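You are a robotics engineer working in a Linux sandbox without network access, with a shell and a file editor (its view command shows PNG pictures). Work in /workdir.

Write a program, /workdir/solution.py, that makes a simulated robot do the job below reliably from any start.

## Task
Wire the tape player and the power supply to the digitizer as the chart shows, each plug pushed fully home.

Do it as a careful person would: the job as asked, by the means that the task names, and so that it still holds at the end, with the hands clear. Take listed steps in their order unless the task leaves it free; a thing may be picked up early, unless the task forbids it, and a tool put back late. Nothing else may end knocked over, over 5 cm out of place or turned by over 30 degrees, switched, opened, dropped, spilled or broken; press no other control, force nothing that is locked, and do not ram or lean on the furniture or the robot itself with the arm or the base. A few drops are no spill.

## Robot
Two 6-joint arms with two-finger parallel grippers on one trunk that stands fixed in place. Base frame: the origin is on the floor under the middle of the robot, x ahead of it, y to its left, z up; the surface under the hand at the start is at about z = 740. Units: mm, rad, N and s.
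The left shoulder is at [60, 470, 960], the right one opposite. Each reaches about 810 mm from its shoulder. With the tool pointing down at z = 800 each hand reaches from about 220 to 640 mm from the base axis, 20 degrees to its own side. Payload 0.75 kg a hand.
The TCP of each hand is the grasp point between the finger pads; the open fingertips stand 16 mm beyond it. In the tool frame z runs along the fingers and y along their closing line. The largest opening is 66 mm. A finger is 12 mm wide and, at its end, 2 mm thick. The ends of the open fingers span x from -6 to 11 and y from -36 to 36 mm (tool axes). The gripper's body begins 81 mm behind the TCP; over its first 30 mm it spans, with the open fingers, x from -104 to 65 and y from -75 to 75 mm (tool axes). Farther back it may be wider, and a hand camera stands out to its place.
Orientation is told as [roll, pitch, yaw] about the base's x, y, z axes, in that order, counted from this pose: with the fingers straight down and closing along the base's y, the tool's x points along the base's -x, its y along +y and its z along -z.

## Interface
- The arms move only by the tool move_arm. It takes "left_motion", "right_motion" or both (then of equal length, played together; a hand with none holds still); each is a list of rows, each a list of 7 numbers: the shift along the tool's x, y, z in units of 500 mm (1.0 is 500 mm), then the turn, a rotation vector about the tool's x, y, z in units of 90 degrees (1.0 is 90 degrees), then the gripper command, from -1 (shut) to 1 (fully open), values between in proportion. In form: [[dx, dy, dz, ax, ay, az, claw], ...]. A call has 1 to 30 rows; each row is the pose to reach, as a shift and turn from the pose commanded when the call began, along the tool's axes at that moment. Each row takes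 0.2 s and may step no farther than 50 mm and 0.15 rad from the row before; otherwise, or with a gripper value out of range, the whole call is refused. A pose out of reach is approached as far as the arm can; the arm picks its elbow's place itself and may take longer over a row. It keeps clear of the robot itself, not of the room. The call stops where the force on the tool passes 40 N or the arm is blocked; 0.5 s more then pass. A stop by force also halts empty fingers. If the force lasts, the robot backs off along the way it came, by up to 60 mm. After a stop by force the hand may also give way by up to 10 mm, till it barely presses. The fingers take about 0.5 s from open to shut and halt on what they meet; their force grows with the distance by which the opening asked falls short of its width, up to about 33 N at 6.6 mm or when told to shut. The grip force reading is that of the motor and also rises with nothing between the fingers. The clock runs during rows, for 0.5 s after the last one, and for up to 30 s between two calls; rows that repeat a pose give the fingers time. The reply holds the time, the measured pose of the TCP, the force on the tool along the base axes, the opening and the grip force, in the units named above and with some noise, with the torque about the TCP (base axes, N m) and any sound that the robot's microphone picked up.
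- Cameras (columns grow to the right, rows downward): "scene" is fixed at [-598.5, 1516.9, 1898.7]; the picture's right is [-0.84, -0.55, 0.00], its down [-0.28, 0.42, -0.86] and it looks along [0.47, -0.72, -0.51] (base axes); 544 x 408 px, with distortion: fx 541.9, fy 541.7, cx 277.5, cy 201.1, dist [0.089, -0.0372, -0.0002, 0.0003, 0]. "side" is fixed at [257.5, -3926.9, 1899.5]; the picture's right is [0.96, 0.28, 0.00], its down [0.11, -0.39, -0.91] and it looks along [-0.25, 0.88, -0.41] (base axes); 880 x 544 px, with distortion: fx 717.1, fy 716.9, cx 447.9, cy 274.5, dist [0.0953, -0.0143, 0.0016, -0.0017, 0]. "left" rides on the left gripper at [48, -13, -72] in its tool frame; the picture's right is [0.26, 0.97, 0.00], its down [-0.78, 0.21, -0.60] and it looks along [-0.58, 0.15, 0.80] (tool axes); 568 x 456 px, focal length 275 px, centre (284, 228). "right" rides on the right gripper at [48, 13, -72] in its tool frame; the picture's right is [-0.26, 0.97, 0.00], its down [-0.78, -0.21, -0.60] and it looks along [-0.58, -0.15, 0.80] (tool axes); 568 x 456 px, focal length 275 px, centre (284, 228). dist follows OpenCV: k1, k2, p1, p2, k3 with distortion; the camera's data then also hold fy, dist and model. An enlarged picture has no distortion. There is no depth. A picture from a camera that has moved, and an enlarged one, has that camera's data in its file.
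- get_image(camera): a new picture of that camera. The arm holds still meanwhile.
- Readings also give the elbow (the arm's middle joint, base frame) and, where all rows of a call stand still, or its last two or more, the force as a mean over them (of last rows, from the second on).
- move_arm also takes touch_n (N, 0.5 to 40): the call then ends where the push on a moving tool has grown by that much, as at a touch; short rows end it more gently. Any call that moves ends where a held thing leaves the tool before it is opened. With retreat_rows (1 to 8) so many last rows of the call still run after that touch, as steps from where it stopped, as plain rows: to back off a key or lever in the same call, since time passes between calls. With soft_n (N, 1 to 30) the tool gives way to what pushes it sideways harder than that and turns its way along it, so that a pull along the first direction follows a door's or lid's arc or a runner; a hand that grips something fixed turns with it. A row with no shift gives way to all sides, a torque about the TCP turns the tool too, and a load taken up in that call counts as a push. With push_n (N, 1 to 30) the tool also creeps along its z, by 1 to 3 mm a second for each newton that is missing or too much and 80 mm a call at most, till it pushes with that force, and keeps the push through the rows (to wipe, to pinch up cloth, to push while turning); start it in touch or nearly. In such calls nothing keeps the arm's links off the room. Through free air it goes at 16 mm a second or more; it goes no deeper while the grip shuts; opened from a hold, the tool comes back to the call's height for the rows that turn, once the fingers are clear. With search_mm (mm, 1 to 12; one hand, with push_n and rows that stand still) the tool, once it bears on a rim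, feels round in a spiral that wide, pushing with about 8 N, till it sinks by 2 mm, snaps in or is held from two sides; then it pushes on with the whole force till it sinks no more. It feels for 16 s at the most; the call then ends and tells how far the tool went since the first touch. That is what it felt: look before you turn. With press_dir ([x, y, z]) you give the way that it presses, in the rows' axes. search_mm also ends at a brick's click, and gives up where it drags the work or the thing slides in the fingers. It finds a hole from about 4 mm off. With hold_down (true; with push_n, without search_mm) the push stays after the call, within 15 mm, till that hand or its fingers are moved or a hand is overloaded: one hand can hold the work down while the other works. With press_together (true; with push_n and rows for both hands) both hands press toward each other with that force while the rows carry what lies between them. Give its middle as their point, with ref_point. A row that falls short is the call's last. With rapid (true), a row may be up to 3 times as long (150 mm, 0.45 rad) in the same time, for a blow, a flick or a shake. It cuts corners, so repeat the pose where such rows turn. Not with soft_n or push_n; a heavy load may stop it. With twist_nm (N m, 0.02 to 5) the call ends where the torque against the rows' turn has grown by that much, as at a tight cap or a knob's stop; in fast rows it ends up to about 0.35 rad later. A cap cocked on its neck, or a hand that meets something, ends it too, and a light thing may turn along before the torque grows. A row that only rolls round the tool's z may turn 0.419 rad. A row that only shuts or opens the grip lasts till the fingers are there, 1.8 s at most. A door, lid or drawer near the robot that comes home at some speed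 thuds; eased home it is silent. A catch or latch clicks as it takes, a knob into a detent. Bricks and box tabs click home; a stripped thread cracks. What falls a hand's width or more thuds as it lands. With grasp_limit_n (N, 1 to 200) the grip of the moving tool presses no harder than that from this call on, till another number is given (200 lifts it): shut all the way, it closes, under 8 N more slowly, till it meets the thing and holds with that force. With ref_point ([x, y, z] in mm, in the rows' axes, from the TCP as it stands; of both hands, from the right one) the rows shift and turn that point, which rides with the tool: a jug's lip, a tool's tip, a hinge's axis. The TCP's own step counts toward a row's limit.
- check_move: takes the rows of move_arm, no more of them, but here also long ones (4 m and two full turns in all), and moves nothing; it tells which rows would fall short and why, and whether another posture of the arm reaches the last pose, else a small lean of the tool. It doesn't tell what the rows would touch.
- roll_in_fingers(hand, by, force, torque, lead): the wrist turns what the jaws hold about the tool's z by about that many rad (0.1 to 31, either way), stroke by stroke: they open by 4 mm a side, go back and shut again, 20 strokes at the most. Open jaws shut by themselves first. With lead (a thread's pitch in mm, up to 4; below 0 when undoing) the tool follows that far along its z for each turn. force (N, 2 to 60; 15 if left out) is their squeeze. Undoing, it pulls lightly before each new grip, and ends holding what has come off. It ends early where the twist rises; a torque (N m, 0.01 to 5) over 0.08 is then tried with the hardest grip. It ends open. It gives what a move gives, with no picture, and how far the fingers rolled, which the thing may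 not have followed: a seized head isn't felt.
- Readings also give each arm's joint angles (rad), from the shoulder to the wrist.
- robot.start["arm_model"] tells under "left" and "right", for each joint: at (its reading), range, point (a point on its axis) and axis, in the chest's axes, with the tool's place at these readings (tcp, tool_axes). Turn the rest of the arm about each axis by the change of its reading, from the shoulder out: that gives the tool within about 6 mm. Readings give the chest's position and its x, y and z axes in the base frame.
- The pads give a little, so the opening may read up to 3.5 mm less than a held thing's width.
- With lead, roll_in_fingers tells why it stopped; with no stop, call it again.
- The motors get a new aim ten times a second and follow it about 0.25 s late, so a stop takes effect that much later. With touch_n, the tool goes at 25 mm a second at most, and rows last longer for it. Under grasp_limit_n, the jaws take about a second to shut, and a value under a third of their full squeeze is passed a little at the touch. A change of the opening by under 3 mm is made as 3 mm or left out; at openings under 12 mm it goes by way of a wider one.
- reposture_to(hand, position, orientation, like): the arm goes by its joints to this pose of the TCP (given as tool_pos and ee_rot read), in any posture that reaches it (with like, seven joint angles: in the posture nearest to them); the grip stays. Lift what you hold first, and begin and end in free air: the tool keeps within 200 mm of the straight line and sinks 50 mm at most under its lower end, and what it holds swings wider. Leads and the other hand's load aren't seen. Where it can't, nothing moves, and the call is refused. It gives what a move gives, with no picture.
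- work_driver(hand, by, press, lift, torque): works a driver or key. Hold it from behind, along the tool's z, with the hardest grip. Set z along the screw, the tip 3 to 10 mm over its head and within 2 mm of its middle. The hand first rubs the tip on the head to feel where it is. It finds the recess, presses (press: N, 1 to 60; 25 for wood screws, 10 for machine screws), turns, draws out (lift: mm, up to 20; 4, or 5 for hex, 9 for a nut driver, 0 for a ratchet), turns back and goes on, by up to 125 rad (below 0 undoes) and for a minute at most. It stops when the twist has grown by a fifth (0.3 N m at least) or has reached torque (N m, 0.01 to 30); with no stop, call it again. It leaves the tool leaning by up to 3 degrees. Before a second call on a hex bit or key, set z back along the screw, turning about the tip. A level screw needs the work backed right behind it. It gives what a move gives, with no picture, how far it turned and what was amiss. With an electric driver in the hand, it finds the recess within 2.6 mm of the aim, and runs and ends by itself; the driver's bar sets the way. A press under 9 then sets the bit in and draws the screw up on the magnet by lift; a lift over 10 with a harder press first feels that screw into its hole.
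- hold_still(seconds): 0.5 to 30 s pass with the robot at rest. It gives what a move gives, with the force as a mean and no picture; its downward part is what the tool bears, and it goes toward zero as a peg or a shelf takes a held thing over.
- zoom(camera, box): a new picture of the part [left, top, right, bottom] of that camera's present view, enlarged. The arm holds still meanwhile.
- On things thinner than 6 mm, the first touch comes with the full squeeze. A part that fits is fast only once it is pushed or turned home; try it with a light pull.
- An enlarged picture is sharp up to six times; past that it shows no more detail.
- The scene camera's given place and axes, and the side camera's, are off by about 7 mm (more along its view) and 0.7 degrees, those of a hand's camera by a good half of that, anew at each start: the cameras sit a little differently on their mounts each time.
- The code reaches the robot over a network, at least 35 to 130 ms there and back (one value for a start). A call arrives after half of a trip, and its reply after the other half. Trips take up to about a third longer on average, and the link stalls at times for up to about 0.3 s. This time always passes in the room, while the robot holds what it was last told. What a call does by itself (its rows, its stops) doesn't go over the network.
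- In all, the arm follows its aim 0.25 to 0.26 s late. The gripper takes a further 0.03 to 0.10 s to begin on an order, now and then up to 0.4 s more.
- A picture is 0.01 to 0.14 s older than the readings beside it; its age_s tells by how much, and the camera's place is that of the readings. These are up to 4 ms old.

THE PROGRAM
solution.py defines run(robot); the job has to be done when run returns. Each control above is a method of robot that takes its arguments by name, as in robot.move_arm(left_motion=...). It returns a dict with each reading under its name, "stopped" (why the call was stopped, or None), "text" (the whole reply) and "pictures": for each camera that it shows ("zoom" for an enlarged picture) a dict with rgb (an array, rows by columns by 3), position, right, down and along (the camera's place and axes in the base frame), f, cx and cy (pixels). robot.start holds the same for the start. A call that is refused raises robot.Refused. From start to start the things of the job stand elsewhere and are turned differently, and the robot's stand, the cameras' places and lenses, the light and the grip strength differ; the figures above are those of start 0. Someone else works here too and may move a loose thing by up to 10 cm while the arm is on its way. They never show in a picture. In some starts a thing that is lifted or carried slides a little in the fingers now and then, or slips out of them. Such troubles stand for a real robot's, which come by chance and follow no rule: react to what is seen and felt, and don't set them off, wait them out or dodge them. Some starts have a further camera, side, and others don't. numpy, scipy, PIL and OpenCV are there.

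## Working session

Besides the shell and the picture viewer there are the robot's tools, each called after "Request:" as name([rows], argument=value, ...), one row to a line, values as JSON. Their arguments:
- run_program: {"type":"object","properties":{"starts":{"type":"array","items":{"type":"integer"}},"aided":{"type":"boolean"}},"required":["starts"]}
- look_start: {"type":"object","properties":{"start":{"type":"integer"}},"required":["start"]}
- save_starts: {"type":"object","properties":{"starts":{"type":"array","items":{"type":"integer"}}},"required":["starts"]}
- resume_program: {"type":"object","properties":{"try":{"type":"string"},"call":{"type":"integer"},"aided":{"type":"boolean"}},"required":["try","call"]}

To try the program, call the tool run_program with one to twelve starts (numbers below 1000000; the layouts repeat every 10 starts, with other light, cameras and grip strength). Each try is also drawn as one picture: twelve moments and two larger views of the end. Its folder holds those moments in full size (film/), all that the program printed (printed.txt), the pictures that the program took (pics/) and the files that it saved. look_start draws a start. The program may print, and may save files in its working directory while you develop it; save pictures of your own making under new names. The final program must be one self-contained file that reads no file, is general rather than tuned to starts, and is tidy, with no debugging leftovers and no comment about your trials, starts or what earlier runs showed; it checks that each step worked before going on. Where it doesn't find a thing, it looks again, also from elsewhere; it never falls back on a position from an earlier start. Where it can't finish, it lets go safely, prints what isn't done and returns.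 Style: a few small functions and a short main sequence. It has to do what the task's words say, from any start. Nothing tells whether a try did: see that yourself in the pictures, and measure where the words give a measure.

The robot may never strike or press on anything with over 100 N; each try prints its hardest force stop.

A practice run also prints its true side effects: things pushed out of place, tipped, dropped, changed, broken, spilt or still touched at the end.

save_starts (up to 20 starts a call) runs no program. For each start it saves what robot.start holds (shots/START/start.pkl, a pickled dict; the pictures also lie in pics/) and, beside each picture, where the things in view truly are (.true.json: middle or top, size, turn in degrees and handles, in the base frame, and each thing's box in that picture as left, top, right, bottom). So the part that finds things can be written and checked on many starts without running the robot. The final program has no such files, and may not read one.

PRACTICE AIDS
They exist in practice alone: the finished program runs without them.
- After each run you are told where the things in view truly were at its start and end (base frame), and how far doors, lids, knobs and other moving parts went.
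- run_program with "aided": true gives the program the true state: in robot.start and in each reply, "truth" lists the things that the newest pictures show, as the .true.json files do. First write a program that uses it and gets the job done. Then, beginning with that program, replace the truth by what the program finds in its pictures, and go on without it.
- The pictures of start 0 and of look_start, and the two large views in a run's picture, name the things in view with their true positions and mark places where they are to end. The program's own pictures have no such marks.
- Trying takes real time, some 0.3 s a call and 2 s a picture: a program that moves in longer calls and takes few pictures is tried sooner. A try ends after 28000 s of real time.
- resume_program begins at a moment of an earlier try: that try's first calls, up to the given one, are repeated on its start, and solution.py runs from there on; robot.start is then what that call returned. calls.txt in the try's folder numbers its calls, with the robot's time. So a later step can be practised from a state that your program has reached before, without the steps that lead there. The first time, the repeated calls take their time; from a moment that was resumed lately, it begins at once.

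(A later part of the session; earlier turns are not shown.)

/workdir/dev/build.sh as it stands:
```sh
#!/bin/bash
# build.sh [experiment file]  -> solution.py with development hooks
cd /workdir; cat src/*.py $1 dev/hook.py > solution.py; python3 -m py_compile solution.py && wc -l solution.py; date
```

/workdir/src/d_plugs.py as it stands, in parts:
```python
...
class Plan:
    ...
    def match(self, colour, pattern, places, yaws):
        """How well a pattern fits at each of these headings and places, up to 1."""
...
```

```bash
cd /workdir; python3 dev/nn.py runs/019_start1 | cut -c1-400
```

```text
[1] TRIAL 0 -13.2 -3.0 3.4 p4:3.8 p6:4.7 p8:5.3 p10:5.7 p12:6.2 p14:6.6 SNAP p16:10.6 10.6 |[16] result True -0.42 2| POP find
[24] TRIAL 1 -19.0 -2.7 3.6 p4:3.7 p6:4.7 p8:5.7 p10:6.2 p12:6.5 SNAP p14:10.3 9.9 |[40] result True 0.2 1| POP find
[48] TRIAL 2 -17.2 -2.8 2.7 p4:5.0 p8:5.9 p10:6.2 p12:6.5 p14:7.1 SNAP p16:10.7 10.5 |[63] result True 0.14 1| POP find
[71] TRIAL 3 -19.7 -2.2 2.8 p4:3.4 p6:4.2 p8:4.6 p10:5.1 p12:5.5 p14:6.2 SNAP p16:9.2 9.2 |[88] result True 0.1 0| POP find
[95] TRIAL 4 -18.4 -2.7 2.6 p4:3.7 p6:4.3 p8:4.9 p10:5.1 p12:5.6 p14:6.1 SNAP p16:10.0 10.0 |[110] result True 0.61 0| POP find
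[117] TRIAL 5 -17.7 -2.9 3.7 p4:5.0 p8:5.8 p10:6.0 p12:6.5 p14:7.1 SNAP p16:11.1 10.2 |[131] result True 0.82 2| POP find(31,0.89,0.0,d=-8,0)
[139] TRIAL 6 -17.4 -2.7 3.2 p4:4.1 p6:4.4 p8:6.0 p10:6.3 p12:7.0 SNAP p14:10.2 9.4 |[152] result True 0.25 1| POP find
cpu 13 s, 42 pictures
```

```bash
cd /workdir && dev/build.sh
```

```text
1674 solution.py
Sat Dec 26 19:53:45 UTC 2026
```

Request:
run_program(starts=[0,1,2,3,4,5,6,7,8,9], aided=true)

```text
start 0: the program ran to its end; ended at 1934 s after 1154 calls; force stops 0; side effects: none; picture: runs/020_start0/film.png
truly, at the start (base frame, mm): yellow lead middle [413.0, 141.0, 743.0]; yellow plug middle [440.0, 354.0, 746.0], turned -7.0 degrees; yellow plug middle [384.0, -71.0, 746.0], turned 172.0 degrees; white lead middle [366.0, 146.0, 743.0]; white plug middle [393.0, 388.0, 746.0], turned -7.0 degrees; white plug middle [328.0, -94.0, 747.0], turned 173.0 degrees; red lead middle [339.0, 120.0, 743.0]; red plug middle [309.0, 402.0, 746.0], turned 11.0 degrees; red plug middle [369.0, -163.0, 746.0], turned 12.0 degrees; black lead middle [435.0, -137.0, 743.0]; black plug middle [423.0, 55.0, 746.0], turned -179.0 degrees; black plug middle [447.0, -328.0, 746.0], turned 174.0 degrees; digitizer middle [559.0, -66.0, 777.0], turned -88.0 degrees; power supply middle [576.0, -305.0, 777.0], turned -106.0 degrees
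truly, at the end (base frame, mm): yellow lead middle [381.0, 89.0, 764.0]; yellow plug middle [497.0, 147.0, 785.0], turned 94.0 degrees; yellow plug middle [370.0, 42.0, 750.0], turned -107.0 degrees; white lead middle [404.0, 46.0, 759.0]; white plug middle [491.0, 191.0, 785.0], turned -82.0 degrees; white plug middle [519.0, -16.0, 785.0], turned -106.0 degrees; red lead middle [382.0, 47.0, 757.0]; red plug middle [486.0, 236.0, 785.0], turned -78.0 degrees; red plug middle [509.0, -60.0, 785.0], turned -116.0 degrees; black lead middle [434.0, -149.0, 767.0]; black plug middle [492.0, -122.0, 785.0], turned 79.0 degrees
Not done: too many steps went wrong. Empty jacks: yellow on the digitizer.

start 1: the program ran to its end; ended at 1503 s after 965 calls; force stops 0; side effects: none; picture: runs/020_start1/film.png
truly, at the start (base frame, mm): yellow lead middle [436.0, 22.0, 743.0]; yellow plug middle [456.0, 222.0, 746.0], turned 14.0 degrees; yellow plug middle [362.0, -175.0, 746.0], turned 163.0 degrees; white lead middle [403.0, 86.0, 743.0]; white plug middle [366.0, 324.0, 746.0], turned -174.0 degrees; white plug middle [436.0, -151.0, 746.0], turned -3.0 degrees; red lead middle [322.0, -81.0, 743.0]; red plug middle [381.0, 197.0, 747.0], turned -152.0 degrees; red plug middle [264.0, -359.0, 746.0], turned -8.0 degrees; black lead middle [352.0, -91.0, 743.0]; black plug middle [434.0, 68.0, 747.0], turned -57.0 degrees; black plug middle [331.0, -278.0, 746.0], turned 174.0 degrees; power supply middle [514.0, -343.0, 777.0], turned -118.0 degrees; digitizer middle [563.0, -119.0, 777.0], turned -94.0 degrees; tape player middle [614.0, 219.0, 785.0], turned -91.0 degrees
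truly, at the end (base frame, mm): yellow lead middle [440.0, 20.0, 743.0]; yellow plug middle [458.0, 223.0, 747.0], turned -167.0 degrees; yellow plug middle [363.0, -177.0, 747.0], turned -19.0 degrees; white lead middle [341.0, 39.0, 755.0]; white plug middle [475.0, 146.0, 785.0], turned 89.0 degrees; white plug middle [396.0, -7.0, 748.0], turned 101.0 degrees; red lead middle [385.0, 13.0, 760.0]; red plug middle [476.0, 191.0, 785.0], turned 89.0 degrees; red plug middle [536.0, -148.0, 785.0], turned 89.0 degrees; black lead middle [396.0, -212.0, 768.0]; black plug middle [528.0, -213.0, 785.0], turned -93.0 degrees; black plug middle [438.0, -303.0, 784.0], turned -120.0 degrees; power supply middle [515.0, -343.0, 777.0], turned -118.0 degrees
Not done: too many steps went wrong. Empty jacks: yellow on the tape player, yellow on the digitizer, white on the digitizer.

start 2: the program ran to its end; ended at 2023 s after 1251 calls; force stops 2, the hardest at 40 N; side effects: none; picture: runs/020_start2/film.png
truly, at the start (base frame, mm): yellow lead middle [388.0, -55.0, 743.0]; yellow plug middle [534.0, 101.0, 746.0], turned -49.0 degrees; yellow plug middle [245.0, -215.0, 746.0], turned 137.0 degrees; white lead middle [418.0, 74.0, 743.0]; white plug middle [621.0, 209.0, 747.0], turned -63.0 degrees; white plug middle [215.0, -60.0, 746.0], turned 124.0 degrees; red lead middle [486.0, 96.0, 743.0]; red plug middle [667.0, 316.0, 746.0], turned -36.0 degrees; red plug middle [306.0, -123.0, 746.0], turned -33.0 degrees; black lead middle [370.0, -141.0, 743.0]; black plug middle [534.0, -58.0, 746.0], turned -79.0 degrees; black plug middle [241.0, -280.0, 746.0], turned 143.0 degrees; digitizer middle [477.0, -202.0, 777.0],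 turned -130.0 degrees; power supply middle [351.0, -370.0, 777.0], turned -132.0 degrees
truly, at the end (base frame, mm): yellow lead middle [440.0, -8.0, 763.0]; yellow plug middle [578.0, -15.0, 785.0], turned -118.0 degrees; yellow plug middle [482.0, -123.0, 785.0], turned -123.0 degrees; white lead middle [433.0, 88.0, 752.0]; white plug middle [606.0, 20.0, 785.0], turned -110.0 degrees; white plug middle [415.0, -17.0, 747.0], turned -121.0 degrees; red lead middle [473.0, -66.0, 759.0]; red plug middle [634.0, 55.0, 785.0], turned 51.0 degrees; red plug middle [434.0, -199.0, 785.0], turned 58.0 degrees; black lead middle [316.0, -186.0, 758.0]; black plug middle [466.0, -83.0, 747.0], turned -67.0 degrees; black plug middle [294.0, -323.0, 785.0], turned -130.0 degrees; power supply middle [358.0, -378.0, 777.0], turned -130.0 degrees; wiring chart middle [544.0, -487.0, 882.0], turned -135.0 degrees
Not done: too many steps went wrong. Empty jacks: white on the digitizer, black on the digitizer.

start 3: the program ran to its end; ended at 2154 s after 1233 calls; force stops 0; side effects: none; picture: runs/020_start3/film.png
truly, at the start (base frame, mm): yellow lead middle [551.0, 146.0, 746.0]; yellow plug middle [716.0, 274.0, 746.0], turned -48.0 degrees; yellow plug middle [353.0, 89.0, 748.0], turned 105.0 degrees; white lead middle [413.0, 109.0, 743.0]; white plug middle [624.0, 232.0, 747.0], turned -71.0 degrees; white plug middle [205.0, -19.0, 746.0], turned 123.0 degrees; red lead middle [469.0, 135.0, 744.0]; red plug middle [688.0, 314.0, 746.0], turned 131.0 degrees; red plug middle [274.0, -64.0, 746.0], turned -31.0 degrees; black lead middle [361.0, 22.0, 744.0]; black plug middle [451.0, 189.0, 746.0], turned 143.0 degrees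; black plug middle [281.0, -151.0, 746.0], turned -27.0 degrees; digitizer middle [496.0, -163.0, 777.0], turned -130.0 degrees; power supply middle [326.0, -291.0, 777.0], turned -143.0 degrees; wiring chart middle [531.0, -434.0, 882.0], turned -140.0 degrees
truly, at the end (base frame, mm): yellow lead middle [430.0, 7.0, 751.0]; yellow plug middle [476.0, -11.0, 747.0], turned 99.0 degrees; yellow plug middle [502.0, 28.0, 748.0], turned -15.0 degrees; white lead middle [464.0, 22.0, 761.0]; white plug middle [637.0, 47.0, 785.0], turned -126.0 degrees; white plug middle [492.0, -105.0, 785.0], turned -142.0 degrees; red lead middle [463.0, 31.0, 759.0]; red plug middle [664.0, 83.0, 785.0], turned 51.0 degrees; red plug middle [456.0, -132.0, 785.0], turned 41.0 degrees; black lead middle [315.0, -71.0, 760.0]; black plug middle [352.0, 24.0, 749.0], turned 155.0 degrees; black plug middle [276.0, -224.0, 785.0], turned -149.0 degrees; power supply middle [326.0, -291.0, 777.0], turned -143.0 degrees; wiring chart middle [531.0, -434.0, 882.0], turned -140.0 degrees
Not done: too many steps went wrong. Empty jacks: yellow on the tape player, yellow on the digitizer, black on the digitizer.

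start 4: the program ran to its end; ended at 1781 s after 1014 calls; force stops 0; side effects: none; picture: runs/020_start4/film.png
truly, at the start (base frame, mm): yellow lead middle [523.0, 97.0, 743.0]; yellow plug middle [660.0, 259.0, 746.0], turned -37.0 degrees; yellow plug middle [356.0, -36.0, 746.0], turned 122.0 degrees; white lead middle [384.0, 144.0, 743.0]; white plug middle [549.0, 324.0, 746.0], turned -42.0 degrees; white plug middle [218.0, -35.0, 746.0], turned 137.0 degrees; red lead middle [469.0, 89.0, 743.0]; red plug middle [633.0, 321.0, 746.0], turned -31.0 degrees; red plug middle [292.0, -133.0, 746.0], turned -34.0 degrees; black lead middle [412.0, -81.0, 743.0]; black plug middle [577.0, 16.0, 746.0], turned 117.0 degrees; black plug middle [246.0, -176.0, 746.0], turned 103.0 degrees; digitizer middle [459.0, -216.0, 777.0], turned -131.0 degrees; power supply middle [286.0, -383.0, 777.0], turned -149.0 degrees; wiring chart middle [508.0, -461.0, 882.0], turned -141.0 degrees
truly, at the end (base frame, mm): yellow lead middle [407.0, 20.0, 758.0]; yellow plug middle [570.0, -32.0, 785.0], turned -134.0 degrees; yellow plug middle [390.0, -70.0, 747.0], turned -114.0 degrees; white lead middle [401.0, 46.0, 753.0]; white plug middle [602.0, -1.0, 785.0], turned -133.0 degrees; white plug middle [193.0, -51.0, 747.0], turned 131.0 degrees; red lead middle [441.0, 28.0, 759.0]; red plug middle [632.0, 33.0, 785.0], turned -133.0 degrees; red plug middle [336.0, -114.0, 746.0], turned 33.0 degrees; black lead middle [419.0, -97.0, 743.0]; black plug middle [575.0, 14.0, 747.0], turned 126.0 degrees; black plug middle [248.0, -176.0, 747.0], turned 85.0 degrees; power supply middle [286.0, -383.0, 777.0], turned -149.0 degrees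; wiring chart middle [508.0, -461.0, 882.0], turned -141.0 degrees; digitizer middle [481.0, -264.0, 777.0], turned -142.0 degrees
Not done: too many steps went wrong. Empty jacks: yellow on the digitizer, white on the digitizer, red on the digitizer, black on the digitizer, black on the power supply.

start 5: the program ran to its end; ended at 3122 s after 1755 calls; force stops 5, the hardest at 40 N; side effects: none; picture: runs/020_start5/film.png
truly, at the start (base frame, mm): yellow lead middle [547.0, 111.0, 743.0]; yellow plug middle [720.0, 237.0, 746.0], turned -50.0 degrees; yellow plug middle [363.0, 1.0, 746.0], turned 117.0 degrees; white lead middle [470.0, 170.0, 743.0]; white plug middle [638.0, 347.0, 746.0], turned -30.0 degrees; white plug middle [302.0, -7.0, 746.0], turned 134.0 degrees; red lead middle [446.0, 97.0, 743.0]; red plug middle [649.0, 295.0, 746.0], turned -42.0 degrees; red plug middle [242.0, -101.0, 746.0], turned -42.0 degrees; black lead middle [431.0, -19.0, 743.0]; black plug middle [595.0, 81.0, 746.0], turned -56.0 degrees; black plug middle [270.0, -123.0, 746.0], turned 127.0 degrees; digitizer middle [502.0, -199.0, 777.0], turned -138.0 degrees; power supply middle [382.0, -387.0, 777.0], turned -151.0 degrees
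truly, at the end (base frame, mm): yellow lead middle [431.0, -27.0, 762.0]; yellow plug middle [547.0, 47.0, 785.0], turned 51.0 degrees; yellow plug middle [457.0, -104.0, 785.0], turned -127.0 degrees; white lead middle [421.0, 33.0, 757.0]; white plug middle [579.0, 78.0, 785.0], turned 40.0 degrees; white plug middle [430.0, -139.0, 785.0], turned -129.0 degrees; red lead middle [368.0, 86.0, 749.0]; red plug middle [610.0, 111.0, 785.0], turned 46.0 degrees; red plug middle [324.0, -26.0, 747.0], turned 58.0 degrees; black lead middle [309.0, -231.0, 773.0]; black plug middle [337.0, -316.0, 786.0], turned 42.0 degrees; black plug middle [360.0, -226.0, 785.0], turned -122.0 degrees; power supply middle [380.0, -388.0, 777.0], turned -149.0 degrees; digitizer middle [477.0, -213.0, 777.0], turned -128.0 degrees
Not done: too many steps went wrong. Empty jacks: yellow on the digitizer.

start 6: the program ran to its end; ended at 1812 s after 1112 calls; force stops 1, the hardest at 40 N; side effects: none; picture: runs/020_start6/film.png
truly, at the start (base frame, mm): yellow lead middle [419.0, 92.0, 744.0]; yellow plug middle [415.0, 302.0, 746.0], turned 11.0 degrees; yellow plug middle [419.0, -120.0, 746.0], turned -175.0 degrees; white lead middle [367.0, 211.0, 744.0]; white plug middle [434.0, 445.0, 746.0], turned 167.0 degrees; white plug middle [314.0, -27.0, 746.0], turned -13.0 degrees; red lead middle [423.0, 122.0, 743.0]; red plug middle [350.0, 396.0, 746.0], turned -173.0 degrees; red plug middle [486.0, -153.0, 746.0], turned 0.0 degrees; black lead middle [439.0, -47.0, 743.0]; black plug middle [460.0, 144.0, 746.0], turned 179.0 degrees; black plug middle [433.0, -237.0, 746.0], turned -172.0 degrees; power supply middle [554.0, -305.0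, 777.0], turned -115.0 degrees; digitizer middle [605.0, -76.0, 777.0], turned -82.0 degrees; tape player middle [624.0, 257.0, 785.0], turned -88.0 degrees
truly, at the end (base frame, mm): yellow lead middle [399.0, 31.0, 760.0]; yellow plug middle [491.0, 132.0, 785.0], turned -88.0 degrees; yellow plug middle [514.0, -39.0, 785.0], turned -77.0 degrees; white lead middle [398.0, 40.0, 761.0]; white plug middle [490.0, 177.0, 785.0], turned 92.0 degrees; white plug middle [440.0, -95.0, 749.0], turned -69.0 degrees; red lead middle [355.0, 35.0, 752.0]; red plug middle [488.0, 222.0, 785.0], turned 86.0 degrees; red plug middle [403.0, -92.0, 747.0], turned -45.0 degrees; black lead middle [424.0, -196.0, 763.0]; black plug middle [551.0, -189.0, 785.0], turned -68.0 degrees; black plug middle [477.0, -270.0, 785.0], turned 66.0 degrees; power supply middle [554.0, -305.0, 777.0], turned -115.0 degrees
Not done: too many steps went wrong. Empty jacks: yellow on the digitizer, white on the digitizer, red on the digitizer.

start 7: the program ran to its end; ended at 1858 s after 1164 calls; force stops 0; side effects: none; picture: runs/020_start7/film.png
truly, at the start (base frame, mm): yellow lead middle [478.0, 220.0, 743.0]; yellow plug middle [459.0, 433.0, 746.0], turned 5.0 degrees; yellow plug middle [495.0, 7.0, 746.0], turned -176.0 degrees; white lead middle [307.0, -21.0, 743.0]; white plug middle [316.0, 223.0, 746.0], turned -2.0 degrees; white plug middle [296.0, -265.0, 746.0], turned 177.0 degrees; red lead middle [423.0, 87.0, 743.0]; red plug middle [429.0, 369.0, 746.0], turned 176.0 degrees; red plug middle [475.0, -185.0, 746.0], turned 25.0 degrees; black lead middle [399.0, -123.0, 743.0]; black plug middle [427.0, 67.0, 746.0], turned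 172.0 degrees; black plug middle [371.0, -312.0, 746.0], turned -1.0 degrees; tape player middle [659.0, 260.0, 785.0], turned -93.0 degrees; digitizer middle [600.0, -69.0, 777.0], turned -88.0 degrees; power supply middle [583.0, -289.0, 777.0], turned -91.0 degrees
truly, at the end (base frame, mm): yellow lead middle [391.0, 138.0, 759.0]; yellow plug middle [516.0, 147.0, 785.0], turned 87.0 degrees; yellow plug middle [442.0, 45.0, 747.0], turned -96.0 degrees; white lead middle [364.0, 96.0, 753.0]; white plug middle [518.0, 192.0, 785.0], turned 85.0 degrees; white plug middle [436.0, 25.0, 747.0], turned -68.0 degrees; red lead middle [403.0, 90.0, 758.0]; red plug middle [520.0, 237.0, 785.0], turned 86.0 degrees; red plug middle [548.0, -62.0, 785.0], turned -103.0 degrees; black lead middle [426.0, -192.0, 761.0]; black plug middle [535.0, -126.0, 784.0], turned -82.0 degrees; black plug middle [498.0, -289.0, 784.0], turned 95.0 degrees
Not done: too many steps went wrong. Empty jacks: yellow on the digitizer, white on the digitizer.

start 8: the program ran to its end; ended at 1825 s after 1092 calls; force stops 0; side effects: none; picture: runs/020_start8/film.png
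truly, at the start (base frame, mm): yellow lead middle [447.0, -150.0, 743.0]; yellow plug middle [570.0, 25.0, 746.0], turned -35.0 degrees; yellow plug middle [323.0, -325.0, 746.0], turned 144.0 degrees; white lead middle [449.0, 35.0, 744.0]; white plug middle [588.0, 235.0, 746.0], turned -36.0 degrees; white plug middle [300.0, -156.0, 746.0], turned 136.0 degrees; red lead middle [409.0, -26.0, 743.0]; red plug middle [588.0, 179.0, 746.0], turned 157.0 degrees; red plug middle [205.0, -219.0, 746.0], turned -40.0 degrees; black lead middle [384.0, -175.0, 743.0]; black plug middle [508.0, -29.0, 746.0], turned 137.0 degrees; black plug middle [260.0, -321.0, 746.0], turned 129.0 degrees; digitizer middle [492.0, -325.0, 777.0], turned -141.0 degrees; power supply middle [349.0, -464.0, 777.0], turned -134.0 degrees; wiring chart middle [573.0, -569.0, 882.0], turned -134.0 degrees
truly, at the end (base frame, mm): yellow lead middle [473.0, -122.0, 764.0]; yellow plug middle [590.0, -96.0, 785.0], turned -138.0 degrees; yellow plug middle [525.0, -250.0, 785.0], turned -142.0 degrees; white lead middle [332.0, -77.0, 750.0]; white plug middle [375.0, -139.0, 747.0], turned -174.0 degrees; white plug middle [324.0, -196.0, 755.0], turned -13.0 degrees; red lead middle [361.0, -105.0, 751.0]; red plug middle [491.0, 94.0, 747.0], turned -40.0 degrees; red plug middle [453.0, -305.0, 785.0], turned 43.0 degrees; black lead middle [305.0, -291.0, 763.0]; black plug middle [401.0, -343.0, 785.0], turned -144.0 degrees; black plug middle [288.0, -405.0, 785.0], turned -138.0 degrees; power supply middle [349.0, -464.0, 777.0], turned -134.0 degrees; digitizer middle [515.0, -361.0, 777.0], turned -143.0 degrees; wiring chart middle [573.0, -569.0, 882.0], turned -134.0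 degrees
Not done: too many steps went wrong. Empty jacks: red on the tape player, white on the tape player, white on the digitizer.

start 9: the program ran to its end; ended at 1910 s after 1144 calls; force stops 0; side effects: none; picture: runs/020_start9/film.png
truly, at the start (base frame, mm): yellow lead middle [418.0, 174.0, 743.0]; yellow plug middle [445.0, 386.0, 746.0], turned -5.0 degrees; yellow plug middle [389.0, -37.0, 746.0], turned 172.0 degrees; white lead middle [408.0, 19.0, 744.0]; white plug middle [361.0, 249.0, 746.0], turned 33.0 degrees; white plug middle [384.0, -222.0, 746.0], turned 175.0 degrees; red lead middle [320.0, 38.0, 743.0]; red plug middle [346.0, 321.0, 746.0], turned -2.0 degrees; red plug middle [293.0, -245.0, 746.0], turned -1.0 degrees; black lead middle [424.0, -126.0, 743.0]; black plug middle [459.0, 63.0, 746.0], turned 166.0 degrees; black plug middle [388.0, -314.0, 746.0], turned 161.0 degrees; power supply middle [544.0, -271.0, 777.0], turned -89.0 degrees; digitizer middle [595.0, -70.0, 777.0], turned -90.0 degrees; tape player middle [632.0, 264.0, 785.0], turned -91.0 degrees
truly, at the end (base frame, mm): yellow lead middle [374.0, 81.0, 753.0]; yellow plug middle [494.0, 145.0, 785.0], turned 81.0 degrees; yellow plug middle [452.0, -60.0, 747.0], turned -132.0 degrees; white lead middle [347.0, 88.0, 754.0]; white plug middle [494.0, 190.0, 785.0], turned -91.0 degrees; white plug middle [436.0, -1.0, 747.0], turned -80.0 degrees; red lead middle [318.0, 70.0, 751.0]; red plug middle [494.0, 235.0, 785.0], turned -29.0 degrees; red plug middle [359.0, -128.0, 747.0], turned -116.0 degrees; black lead middle [327.0, -261.0, 755.0]; black plug middle [372.0, -189.0, 746.0], turned 97.0 degrees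; black plug middle [467.0, -277.0, 785.0], turned 93.0 degrees
Not done: too many steps went wrong. Empty jacks: yellow on the digitizer, white on the digitizer, red on the digitizer, black on the digitizer.
```

```bash
cd /workdir; cat runs/020_*/notes.txt | grep TROUBLE | sed -E 's/\[[0-9]+\] //; s/(yellow|white|red|black)/X/; s/[0-9.]+/N/g' | cut -c1-80 | sort | uniq -c | sort -rn; python3 dev/nn.py runs/020_start0 0 520 | cut -c1-520;  python3 dev/nn.py runs/020_start9 0 420 | cut -c1-520
```

```text
    123 TROUBLE the X plug did not go into the digitizer
     11 TROUBLE the X plug does not lie as it did
     11 TROUBLE the X plug did not go into the tape player
      3 TROUBLE the fingers missed the X lead
      3 TROUBLE the X plug is not held well
      2 TROUBLE the right arm did not get through: stopped in row N (right hand): the fo
      2 TROUBLE the fingers did not get down
      2 TROUBLE the X plug did not go into the power supply
      1 TROUBLE the X lead can't be drawn clear
      1 TROUBLE <<run_path>NBox object at NxNffNaNfNdN>
      1 TROUBLE <<run_path>NBox object at NxNfNdaNcN>
[58] calibration 48 2 7 740 find(150,0.93,0.63,d=13,23)
[88] JOB red [ 368 -159 746] right 24 digitizer find roll0 -12.8 -3.7 3.9 p4:7.7 p4:8.8 p6:9.1 p8:9.3 p10:9.6 p12:10.1 p14:10.9 p16:12.7 SNAP p18:14.8
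[136] JOB yellow [382 -67 746] left 24 digitizer |[138] TROUBLE the yellow plug does not lie as it did|
[138] JOB white [326 -92 746] right 24 digitizer find roll0 -11.8 -3.4 2.9 p4:6.8 p4:7.6 p6:7.9 p8:8.2 p10:8.9 p12:9.3 p14:9.8 p16:10.4 SNAP p18:13.7
[181] JOB black [ 447 -326 746] right 24 power supply |[185] pick 24.0 10.0| find roll-10 -13.2 -3.0 3.1 p4:3.7 p6:3.9 p8:4.9 p10:5.7 p12:6.2 p14:6.6 SNAP p16:10.8
[220] JOB black [421 49 746] right 16 digitizer |[224] pick 24.0 -10.0| find roll0 -12.5 -2.5 2.9 p4:3.8 p6:4.5 p8:5.1 p10:5.2 p12:5.8 p14:6.0 p16:6.4 SNAP p18:10.4
[256] JOB white [384 360 746] left 24 tape player |[260] TROUBLE the white plug does not lie as it did|
[289] JOB white [361 243 746] left 24 tape player find roll10 -11.2 -2.6 3.3 p4:4.9 p6:8.6 p6:9.2 p8:9.4 p10:9.9 p12:10.6 SNAP p14:14.2
[319] JOB red [310 356 746] left 24 tape player find roll10 -13.2 -2.9 3.5 p4:5.3 p6:8.9 p8:9.8 p10:10.2 p12:10.8 SNAP p14:14.4
[351] JOB yellow [437 353 746] left 24 tape player |[353] pick 24.0 -20.0| find roll0 -11.8 -3.2 0.3(-3,2) -5.2(-1,2) 0.4(-2,2) -4.1(-3,2) -3.2 3.2 p4:6.7 p4:8.1 p6:8.7 p8:9.3 p10:9.5 p12:10.0 SNAP p14:13.8
[406] JOB yellow [372 -61 746] left 24 digitizer find roll0 -13.2 -2.7(-1,1) -3.2 0.0(-2,1) -6.1 -3.4(-0,1) -0.2(-4,3) -5.5 -2.9(0,-1) 1.0 -5.4 -2.6(2,-0) 2.8 p4:7.2 p4:7.9 p6:8.4 p8:8.6 p10:9.2 p12:9.8 p14:9.8 p16:10.2 p18:11.6 p20:16.4(4,-2) 9.8<6> |[470] trouble in hand the yellow plug did not go into the digitizer| |[470] laying down [297.2 29.6 746.9] 0.85| |[475] TROUBLE the yellow plug did not go into the digitizer|
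[490] PULL yellow [291 2 746] left [271 10 746] 24 [ 25 157 0 ] |[495] pinch 7.0| |[498] pulled 6.6|
cpu 131 s, 370 pictures
[58] calibration 46 2 6 742 find(140,0.87,0.55,d=-52,38)
[83] JOB white [ 386 -214 748] right 24 digitizer find roll0 -13.7 -2.8 0.4(2,0) -4.7 0.7(2,2) -5.4(1,2) -2.6 0.4(2,-2) -5.5 -2.7(2,-1) 0.3(2,-1) -4.6 -1.4(-1,2) -3.6 -3.8(-2,-0) 0.6 |[151] trouble in hand the white plug did not go into the digitizer| |[151] laying down [355.6 -88.7 748.9] 2.72| |[156] TROUBLE the white plug did not go into the digitizer|
[172] JOB white [357 276 748] left 24 tape player find roll10 -12.8 -3.3 3.7 p4:8.1 p4:8.4 p6:8.9 p8:9.7 p10:10.0 p12:10.6 p14:11.1 SNAP p16:14.9
[212] JOB white [ 353 -110 748] right 24 digitizer find roll0 -12.7 -3.7 3.3 p4:6.9 p4:8.9 p8:9.0 p10:8.8 p12:8.8 p14:8.9 p16:9.4 p18:9.4 p20:9.5 p22:10.0 8.7 |[242] trouble in hand the white plug did not go into the digitizer| |[242] laying down [355.6 29.6 748.9] 0.94| |[247] TROUBLE the white plug did not go into the digitizer|
[261] JOB white [354 24 748] right 24 digitizer |[271] descended 2.65 [0.3 2.1 1.6]| find roll10 -15.8 -1.7(0,2) -3.7 0.2(1,-0) -6.1 -3.1(0,2) -0.1(2,0) -5.2(1,1) -3.8(0,-2) -0.1(1,-2) -4.7 -0.7(5,-0) -4.2(2,2) -3.0 2.7 p4:6.4 p4:7.7 p6:8.8 p8:9.0 p10:9.2 p12:9.5 p14:9.4 p16:9.5 p18:9.4 p20:9.4 p22:10.0 9.1 |[335] trouble in hand the white plug did not go into the digitizer| |[335] laying down [355.6 88.7 748.9] 47.66| |[340] TROUBLE the white plug did not go into the digitizer|
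[351] JOB white [363 68 748] right 24 digitizer find roll0 -13.6 -3.2 3.8 p4:7.1 p4:8.1 p6:8.6 p8:9.0 p10:9.6 p12:9.7 p14:9.9 p16:9.9 p18:10.0 p20:10.2 p22:11.1 9.5 |[388] trouble in hand the white plug did not go into the digitizer| |[388] laying down [355.6 9.9 748.9] 1.08| |[393] TROUBLE the white plug did not go into the digitizer|
[404] JOB red [ 294 -239 748] right 24 digitizer find roll0 -14.5
cpu 139 s, 340 pictures
```

```bash
cd /workdir && cat > dev/ins.py <<'EOF'
"ins.py RUNDIRS : one line per insertion"
import sys,re,collections
num=lambda s:[float(x) for x in re.findall(r'-?\d+\.?\d*(?:e-?\d+)?',s)]
R=[]
for d in sys.argv[1:]:
    cur=None
    for l in open(d+'/notes.txt'):
        m=re.match(r'\[(\d+)\] (\S+)(.*)',l)
        if not m: continue
        i,k,r=int(m[1]),m[2],m[3]
        if k=='JOB':
            w=r.split(']')[-1].split(); cur=dict(d=d[-6:],i=i,col=r.split()[0],arm=w[0],pitch=w[1],box=w[2],push=[],snap=False,rims=0,tips=0,slid=0,roll=None); R.append(cur)
        elif cur is None: continue
        elif k=='PULL': cur=None
        elif k=='roll': cur['roll']=num(r)[0]
        elif k=='push': cur['push'].append(num(r))
        elif k=='heard' and 'snap' in r: cur['snap']=True
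        elif k=='tip':
            v=num(r)
            if cur['push']: cur['slid']+=v[5]
            elif -.8<v[0]<2: cur['rims']+=1
T=collections.defaultdict(list)
for c in R:
    if c['roll'] is None: continue
    T[c['box'],c['col']].append(('%d'%c['push'][-1][0] if c['snap'] and c['push'] else 'snap' if c['snap'] else 'RIM' if not c['push'] else 'SLID' if c['slid']>2 else 'JAM')+"'"*c['rims'])
for k in sorted(T): print(k,' '.join(T[k]))
EOF
python3 dev/ins.py runs/020_*
```

```text
('digitizer', 'black') 18 14 SLID SLID SLID SLID' SLID SLID RIM RIM RIM RIM 14 20 20 14 SLID SLID SLID RIM RIM
('digitizer', 'red') 18 18 SLID 20 JAM'' 16 RIM RIM RIM RIM RIM 14'' JAM JAM SLID RIM RIM RIM RIM' RIM RIM JAM' 20 SLID 22 JAM
('digitizer', 'white') 18 JAM SLID JAM JAM SLID SLID SLID RIM RIM RIM RIM' SLID RIM RIM RIM RIM RIM' SLID' RIM RIM RIM RIM JAM 22 16 RIM RIM RIM RIM JAM'' JAM RIM RIM' RIM'''' RIM'''' RIM' RIM' RIM' RIM''''' RIM''''' SLID SLID RIM''''' RIM'''' RIM'' RIM''''' JAM JAM'''' JAM SLID SLID'''' RIM RIM''''
('digitizer', 'yellow') SLID''' SLID SLID RIM''''' SLID RIM RIM RIM RIM RIM RIM 16 SLID SLID SLID SLID SLID RIM' RIM''''' SLID SLID RIM RIM RIM RIM RIM RIM RIM JAM SLID SLID SLID SLID SLID''' SLID RIM RIM RIM RIM RIM''''' 14 RIM'
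('power', 'black') 16 JAM''' SLID 16 16 16 14 18' 14 SLID 18
('tape', 'red') 14 12 12 16 JAM'' JAM 18 JAM''' JAM' JAM'' JAM' JAM'' 12 14 14 10
('tape', 'white') 14 16 JAM 20 20 20 16 14 14 16
('tape', 'yellow') 14'' 20 JAM JAM 18 JAM' 16 16 14 18 14
```

```bash
cd /workdir && wc -l src/*.py && cat src/a_base.py
```

```text
  301 src/a_base.py
  143 src/b_vision.py
  194 src/c_boxes.py
  178 src/d_plugs.py
  184 src/f_cell.py
   89 src/g_survey.py
  173 src/h_plan.py
  274 src/i_act.py
   89 src/z_main.py
 1625 total
"""Wire the tape player and the power supply to the digitizer as the chart shows.

The arms first calibrate their joints and cameras on the boxes. Each plug is then found,
gripped, measured in the fingers, lined up with its jack by eye, pushed home and checked.
Lengths are in mm, angles in rad, and poses are 4 x 4 matrices in the base frame.
"""
import collections
import contextlib
import itertools

import cv2
import numpy as np
from scipy.spatial.transform import Rotation

DEG = np.pi / 180
UP = np.array([0., 0., 1.])


class Trouble(Exception):
    """A step did not work and has to be done over."""


class OutOfReach(Trouble):
    """No arm gets there."""


class Lost(Trouble):
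    """A box, given as the argument, is not where it was."""


# ---------------------------------------------------------------- poses

def pose(position=(0, 0, 0), turn=(0, 0, 0)):
    """The pose with this position and rotation vector."""
    T = np.eye(4)
    T[:3, :3], T[:3, 3] = cv2.Rodrigues(np.array(turn, float))[0], position
    return T


def pose_of_axes(position, axes):
    return pose(position, Rotation.from_matrix(np.transpose(axes)).as_rotvec())


def inv(T):
    return np.linalg.inv(T)


def carry(T, points):
    return points @ T[:3, :3].T + T[:3, 3]


def twist(T):
    """Position and rotation vector of a pose, as six numbers."""
    return np.r_[T[:3, 3], Rotation.from_matrix(T[:3, :3]).as_rotvec()]


def moved(T, step):
    """The pose after a shift and turn along its own axes."""
    return T @ pose(step[:3], step[3:])


def adjoint(T):
    """Maps small steps along the axes of T to the frame that T is given in."""
    R = T[:3, :3]
    return np.block([[R, np.cross(T[:3, 3], R.T).T], [0 * R, R]])


def level(position, yaw):
    """An upright frame whose x axis has this heading."""
    return pose(position, UP * yaw)


def heading(v):
    return np.arctan2(v[1], v[0])


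def wrap(angle):
    return (angle + np.pi) % (2 * np.pi) - np.pi


def unit(v):
    return v / np.maximum(np.linalg.norm(v, axis=-1, keepdims=True), 1e-9)


def hand(position, yaw, pitch=0., roll=0.):
    """A tool pose: fingers down, leaning by pitch toward the heading yaw."""
    return level(position, yaw) @ pose(turn=(roll, 0, 0)) @ pose(turn=(0, np.pi - pitch, 0))


def raised(T, dz):
    return pose(UP * dz) @ T


def spread(mm, degrees):
    """Standard deviations for the six numbers of a twist."""
    return np.r_[np.ones(3) * mm, np.ones(3) * degrees * DEG]


# ---------------------------------------------------------------- arms

JOINTS = [0, 1, 3, 4, 5, 6]
OPENING, HAND_LENGTH, ARM_LENGTH = 66., 199.7, 604.
PICTURE, FOCAL_LENGTH = np.array([568, 456]), 275.
ARM_PLAY = np.r_[np.array([1, 1, 1, 1.5, 1.5, 2.5]) * DEG, spread((2.5, 2.5, 6), .4)]
STILL = np.array([.5, .5, .7, 1.2, 1.2, 2.5]) / 1000
STIFFNESS = np.array([150, 265, 310, 53, 190, 50]) * 1000


class Arm:
    """One arm with its calibration: the tilt of its stand, joint offsets and the camera's mount."""

    def __init__(self, robot, side):
        start, model = robot.start, robot.start["arm_model"][side]
        chest = np.array(start["chest position"])
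        self.robot, self.side, self.reply = robot, side, start
        self.home = np.array(model["at"])[JOINTS]
        self.limits = np.array(model["range"])[JOINTS]
        self.points = np.array(model["point"])[JOINTS] + chest
        self.axes = unit(np.array(model["axis"])[JOINTS])
        self.home_tool = pose_of_axes(model["tcp"] + chest, model["tool_axes"])
        self.shoulder = self.points[1]
        self.stand, self.offset, self.sag = np.eye(4), np.zeros(6), np.zeros(6)
        self.aim = self.joint_readings()
        self.given_mount = inv(self.tool_reading()) @ camera_reading(start["pictures"][side])
        self.mount = self.given_mount
        self.opening, self.heard = OPENING, ""

    def chain(self, q):
        """Tool pose, a point on each joint's axis, and the Jacobian in the tool's axes."""
        T, points, axes = self.stand, [], []
        for point, axis, angle in zip(self.points, self.axes, q - self.home):
            points.append(carry(T, point))
            axes.append(T[:3, :3] @ axis)
            joint = pose(turn=axis * angle)
            joint[:3, 3] = point - joint[:3, :3] @ point
            T = T @ joint
        T = T @ self.home_tool
        points, axes, R = np.array(points), np.array(axes), T[:3, :3]
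        return T, points, np.hstack([np.cross(axes, T[:3, 3] - points) @ R, axes @ R]).T

    def tool_at(self, q):
        return self.chain(q)[0]

    def solve(self, target, q=None):
        """Joint angles for a tool pose, with the elbow up; None if it is out of reach."""
        if q is None:
            azimuth = heading(target[:3, 3] - HAND_LENGTH * target[:3, 2] - self.shoulder)
            here = heading(self.home_tool[:3, 3] - self.shoulder)
            roll = wrap(heading(np.cross(target[:3, 1], UP)) - azimuth)
            q = np.array([self.home[0] + self.axes[0, 2] * wrap(azimuth - here), .4, 1.5, 0, 1.1,
                          roll * np.sign(self.axes[5, 2])])
        if np.linalg.norm(target[:3, 3] - HAND_LENGTH * target[:3, 2] - carry(self.stand, self.shoulder)) > ARM_LENGTH:
            return None
        scale = np.array([1, 1, 1, 200, 200, 200])
        for _ in range(40):
            T, _, J = self.chain(q)
            error, J = twist(inv(T) @ target) * scale, J * scale[:, None]
            if np.abs(error).max() < .01:
                return q
            step = np.linalg.solve(J.T @ J + 4 * np.eye(6), J.T @ error)
            q = q + step * min(1, .4 / np.abs(step).max())
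        return None

    def read(self, name):
        return np.array(self.reply[f"{self.side}_{name}"])

    def tool_reading(self):
        turn = Rotation.from_euler("xyz", self.read("ee_rot")).as_rotvec()
        return self.stand @ pose(self.read("tool_pos"), turn) @ pose(turn=(0, np.pi, 0))

    def joint_readings(self):
        """The joint readings, freed of their rounding by the finer reading of the tool."""
        rounded = self.read("joint angles")[JOINTS]
        T, _, J = self.chain(rounded)
        J = J / spread(.1, .05)[:, None]
        error = twist(inv(T) @ self.tool_reading()) / spread(.1, .05)
        return rounded + np.linalg.solve(J.T @ J + np.eye(6) / .0005 ** 2, J.T @ error)

    def joints(self):
        return self.joint_readings() + self.offset

    def tool(self):
        return self.tool_at(self.joints())

    def call(self, control, **arguments):
        """Use one of the robot's controls, and keep its reply and what was heard."""
        try:
            self.reply = control(**arguments)
        except self.robot.Refused as refusal:
            raise Trouble(refusal) from None
        self.heard += self.reply.get("heard", "")

    def send(self, path):
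        """Command these joint angles, a row each. False if the arm fell short."""
        units = np.r_[[500] * 3, [np.pi / 2] * 3]
        for i in range(0, len(path), 30):
            start = inv(self.tool_at(self.aim))
            rows = [np.r_[twist(start @ self.tool_at(q - self.offset)) / units, 2 * self.opening / OPENING - 1].tolist()
                    for q in path[i:i + 30]]
            self.call(self.robot.move_arm, **{f"{self.side}_motion": rows})
            if self.reply["stopped"] or "out of reach" in self.reply["text"]:
                self.aim = self.joint_readings()
                return False
            self.aim = path[i:i + 30][-1] - self.offset
        return True

    def follow(self, postures, stride=40.):
        """Command a smooth way through these joint angles, at most stride mm a row."""
        corners = np.array([self.aim + self.offset, *postures])
        fine = np.vstack([corners[:1]] + [np.linspace(a, b, 9)[1:] for a, b in zip(corners, corners[1:])])
        tools = [self.tool_at(q) for q in fine]
        steps = [twist(inv(a) @ b).reshape(2, 3) for a, b in zip(tools, tools[1:])]
        length = np.r_[0, np.cumsum((np.linalg.norm(steps, axis=2) / (stride, .13)).max(axis=1) + 1e-6)]
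        times = np.linspace(0, 1, int(1.5 * length[-1]) + 2)[1:]
        way = np.r_[3 * times ** 2 - 2 * times ** 3, 1, 1] * length[-1]
        return self.send(np.transpose([np.interp(way, length, angles) for angles in fine.T]))

    def friction(self, q):
        """Middle and half width of the band by which the command can lead the joints at rest."""
        joints = self.chain(q)[1]
        reach = np.linalg.norm((joints[4] - joints[1])[:2])
        return (self.sag + np.array([0, 8 - .069 * reach, -6, 0, 0, 0]) / 1000,
                np.array([2.3, 7 + .028 * reach, 4.5, 2, 2.7, 2.2]) / 1000)

    def move(self, postures, stride):
        """Go through these joint angles, leading by what friction takes."""
        before, path = self.joints(), []
        for a, b in zip([before, *postures], postures):
            way = np.where(np.abs(b - a) > STILL, np.sign(b - a), 0)
            middle, band = self.friction(b)
            path += [a + middle + way * band, b + middle + way * band]
        if not self.follow(path, stride):
            return False
        self.sag = np.clip(self.sag + .4 * np.abs(way) * np.clip(b - self.joints(), -.008, .008), -.015, .015)
        return True

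    def posture(self, target, near):
        q = self.solve(target, near)
        if q is None:
            raise OutOfReach(f"the {self.side} arm can't reach")
        return q

    def glide(self, target, stride=15.):
        """Move the tool to a pose along a straight line."""
        start, postures = self.tool(), [self.joints()]
        step = twist(inv(start) @ target)
        for part in np.linspace(0, 1, int(np.linalg.norm(step[:3]) / 25) + 2)[1:]:
            postures.append(self.posture(moved(start, step * part), postures[-1]))
        return self.move(postures[1:], stride)

    def press(self, target, way, force):
        """Command a pose and a force on top of it, leading by the friction of a move along that way."""
        q = self.posture(target, self.joints())
        T, _, J = self.chain(q)
        rates = np.linalg.solve(J, np.r_[way @ T[:3, :3], 0, 0, 0])
        middle, band = self.friction(q)
        goal = q + middle + np.clip(rates / .0005, -1, 1) * band + force @ T[:3, :3] @ J[:3] / STIFFNESS
        return self.send([*np.linspace(self.aim + self.offset, goal, 4)[1:], goal, goal])

    def settle(self, target, point, tolerance, tries=6):
        """Bring the tool to a pose, till this point of it is within the tolerance; gives what is left."""
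        def miss():
            return np.linalg.norm((carry(self.tool(), point) - carry(target, point)) / tolerance)
        for _ in range(tries):
            if miss() < 1:
                break
            self.glide(target, stride=10)
        return miss()

    def grip(self, opening):
        """Set the fingers with the arm at rest; gives the width that they stop at."""
        self.opening = opening
        self.send([self.aim + self.offset] * 5)
        return float(self.read("grip_width"))

    def reposture(self, q):
        """Let the robot find its own way to these joint angles."""
        T = inv(self.stand) @ self.tool_at(q - self.offset)
        turn = Rotation.from_matrix((T @ pose(turn=(0, np.pi, 0)))[:3, :3]).as_euler("xyz")
        self.call(self.robot.reposture_to, hand=self.side, position=T[:3, 3].tolist(), orientation=turn.tolist(),
                  like=np.insert(q - self.offset, 2, 0).tolist())
        self.aim = self.joint_readings() if self.reply["stopped"] else q - self.offset

    def look(self, box=None):
        """A picture from the hand's camera, enlarged if a box is given."""
        if box is None:
            picture = self.robot.get_image(camera=self.side)["pictures"][self.side]
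        else:
            picture = self.robot.zoom(camera=self.side, box=[int(v) for v in box])["pictures"]["zoom"]
        return View(self, picture)

    def look_at(self, point, zoom):
        """A picture enlarged so many times round a point."""
        x, y, z = carry(inv(self.tool() @ self.mount), point)
        half = PICTURE / zoom / 2
        middle = np.clip(PICTURE / 2 + FOCAL_LENGTH * np.array([x, y]) / max(z, 1), half, PICTURE - half)
        return self.look((*(middle - half), *(middle + half)))


def camera_reading(picture):
    return pose_of_axes(picture["position"], [picture[k] for k in ("right", "down", "along")])
```

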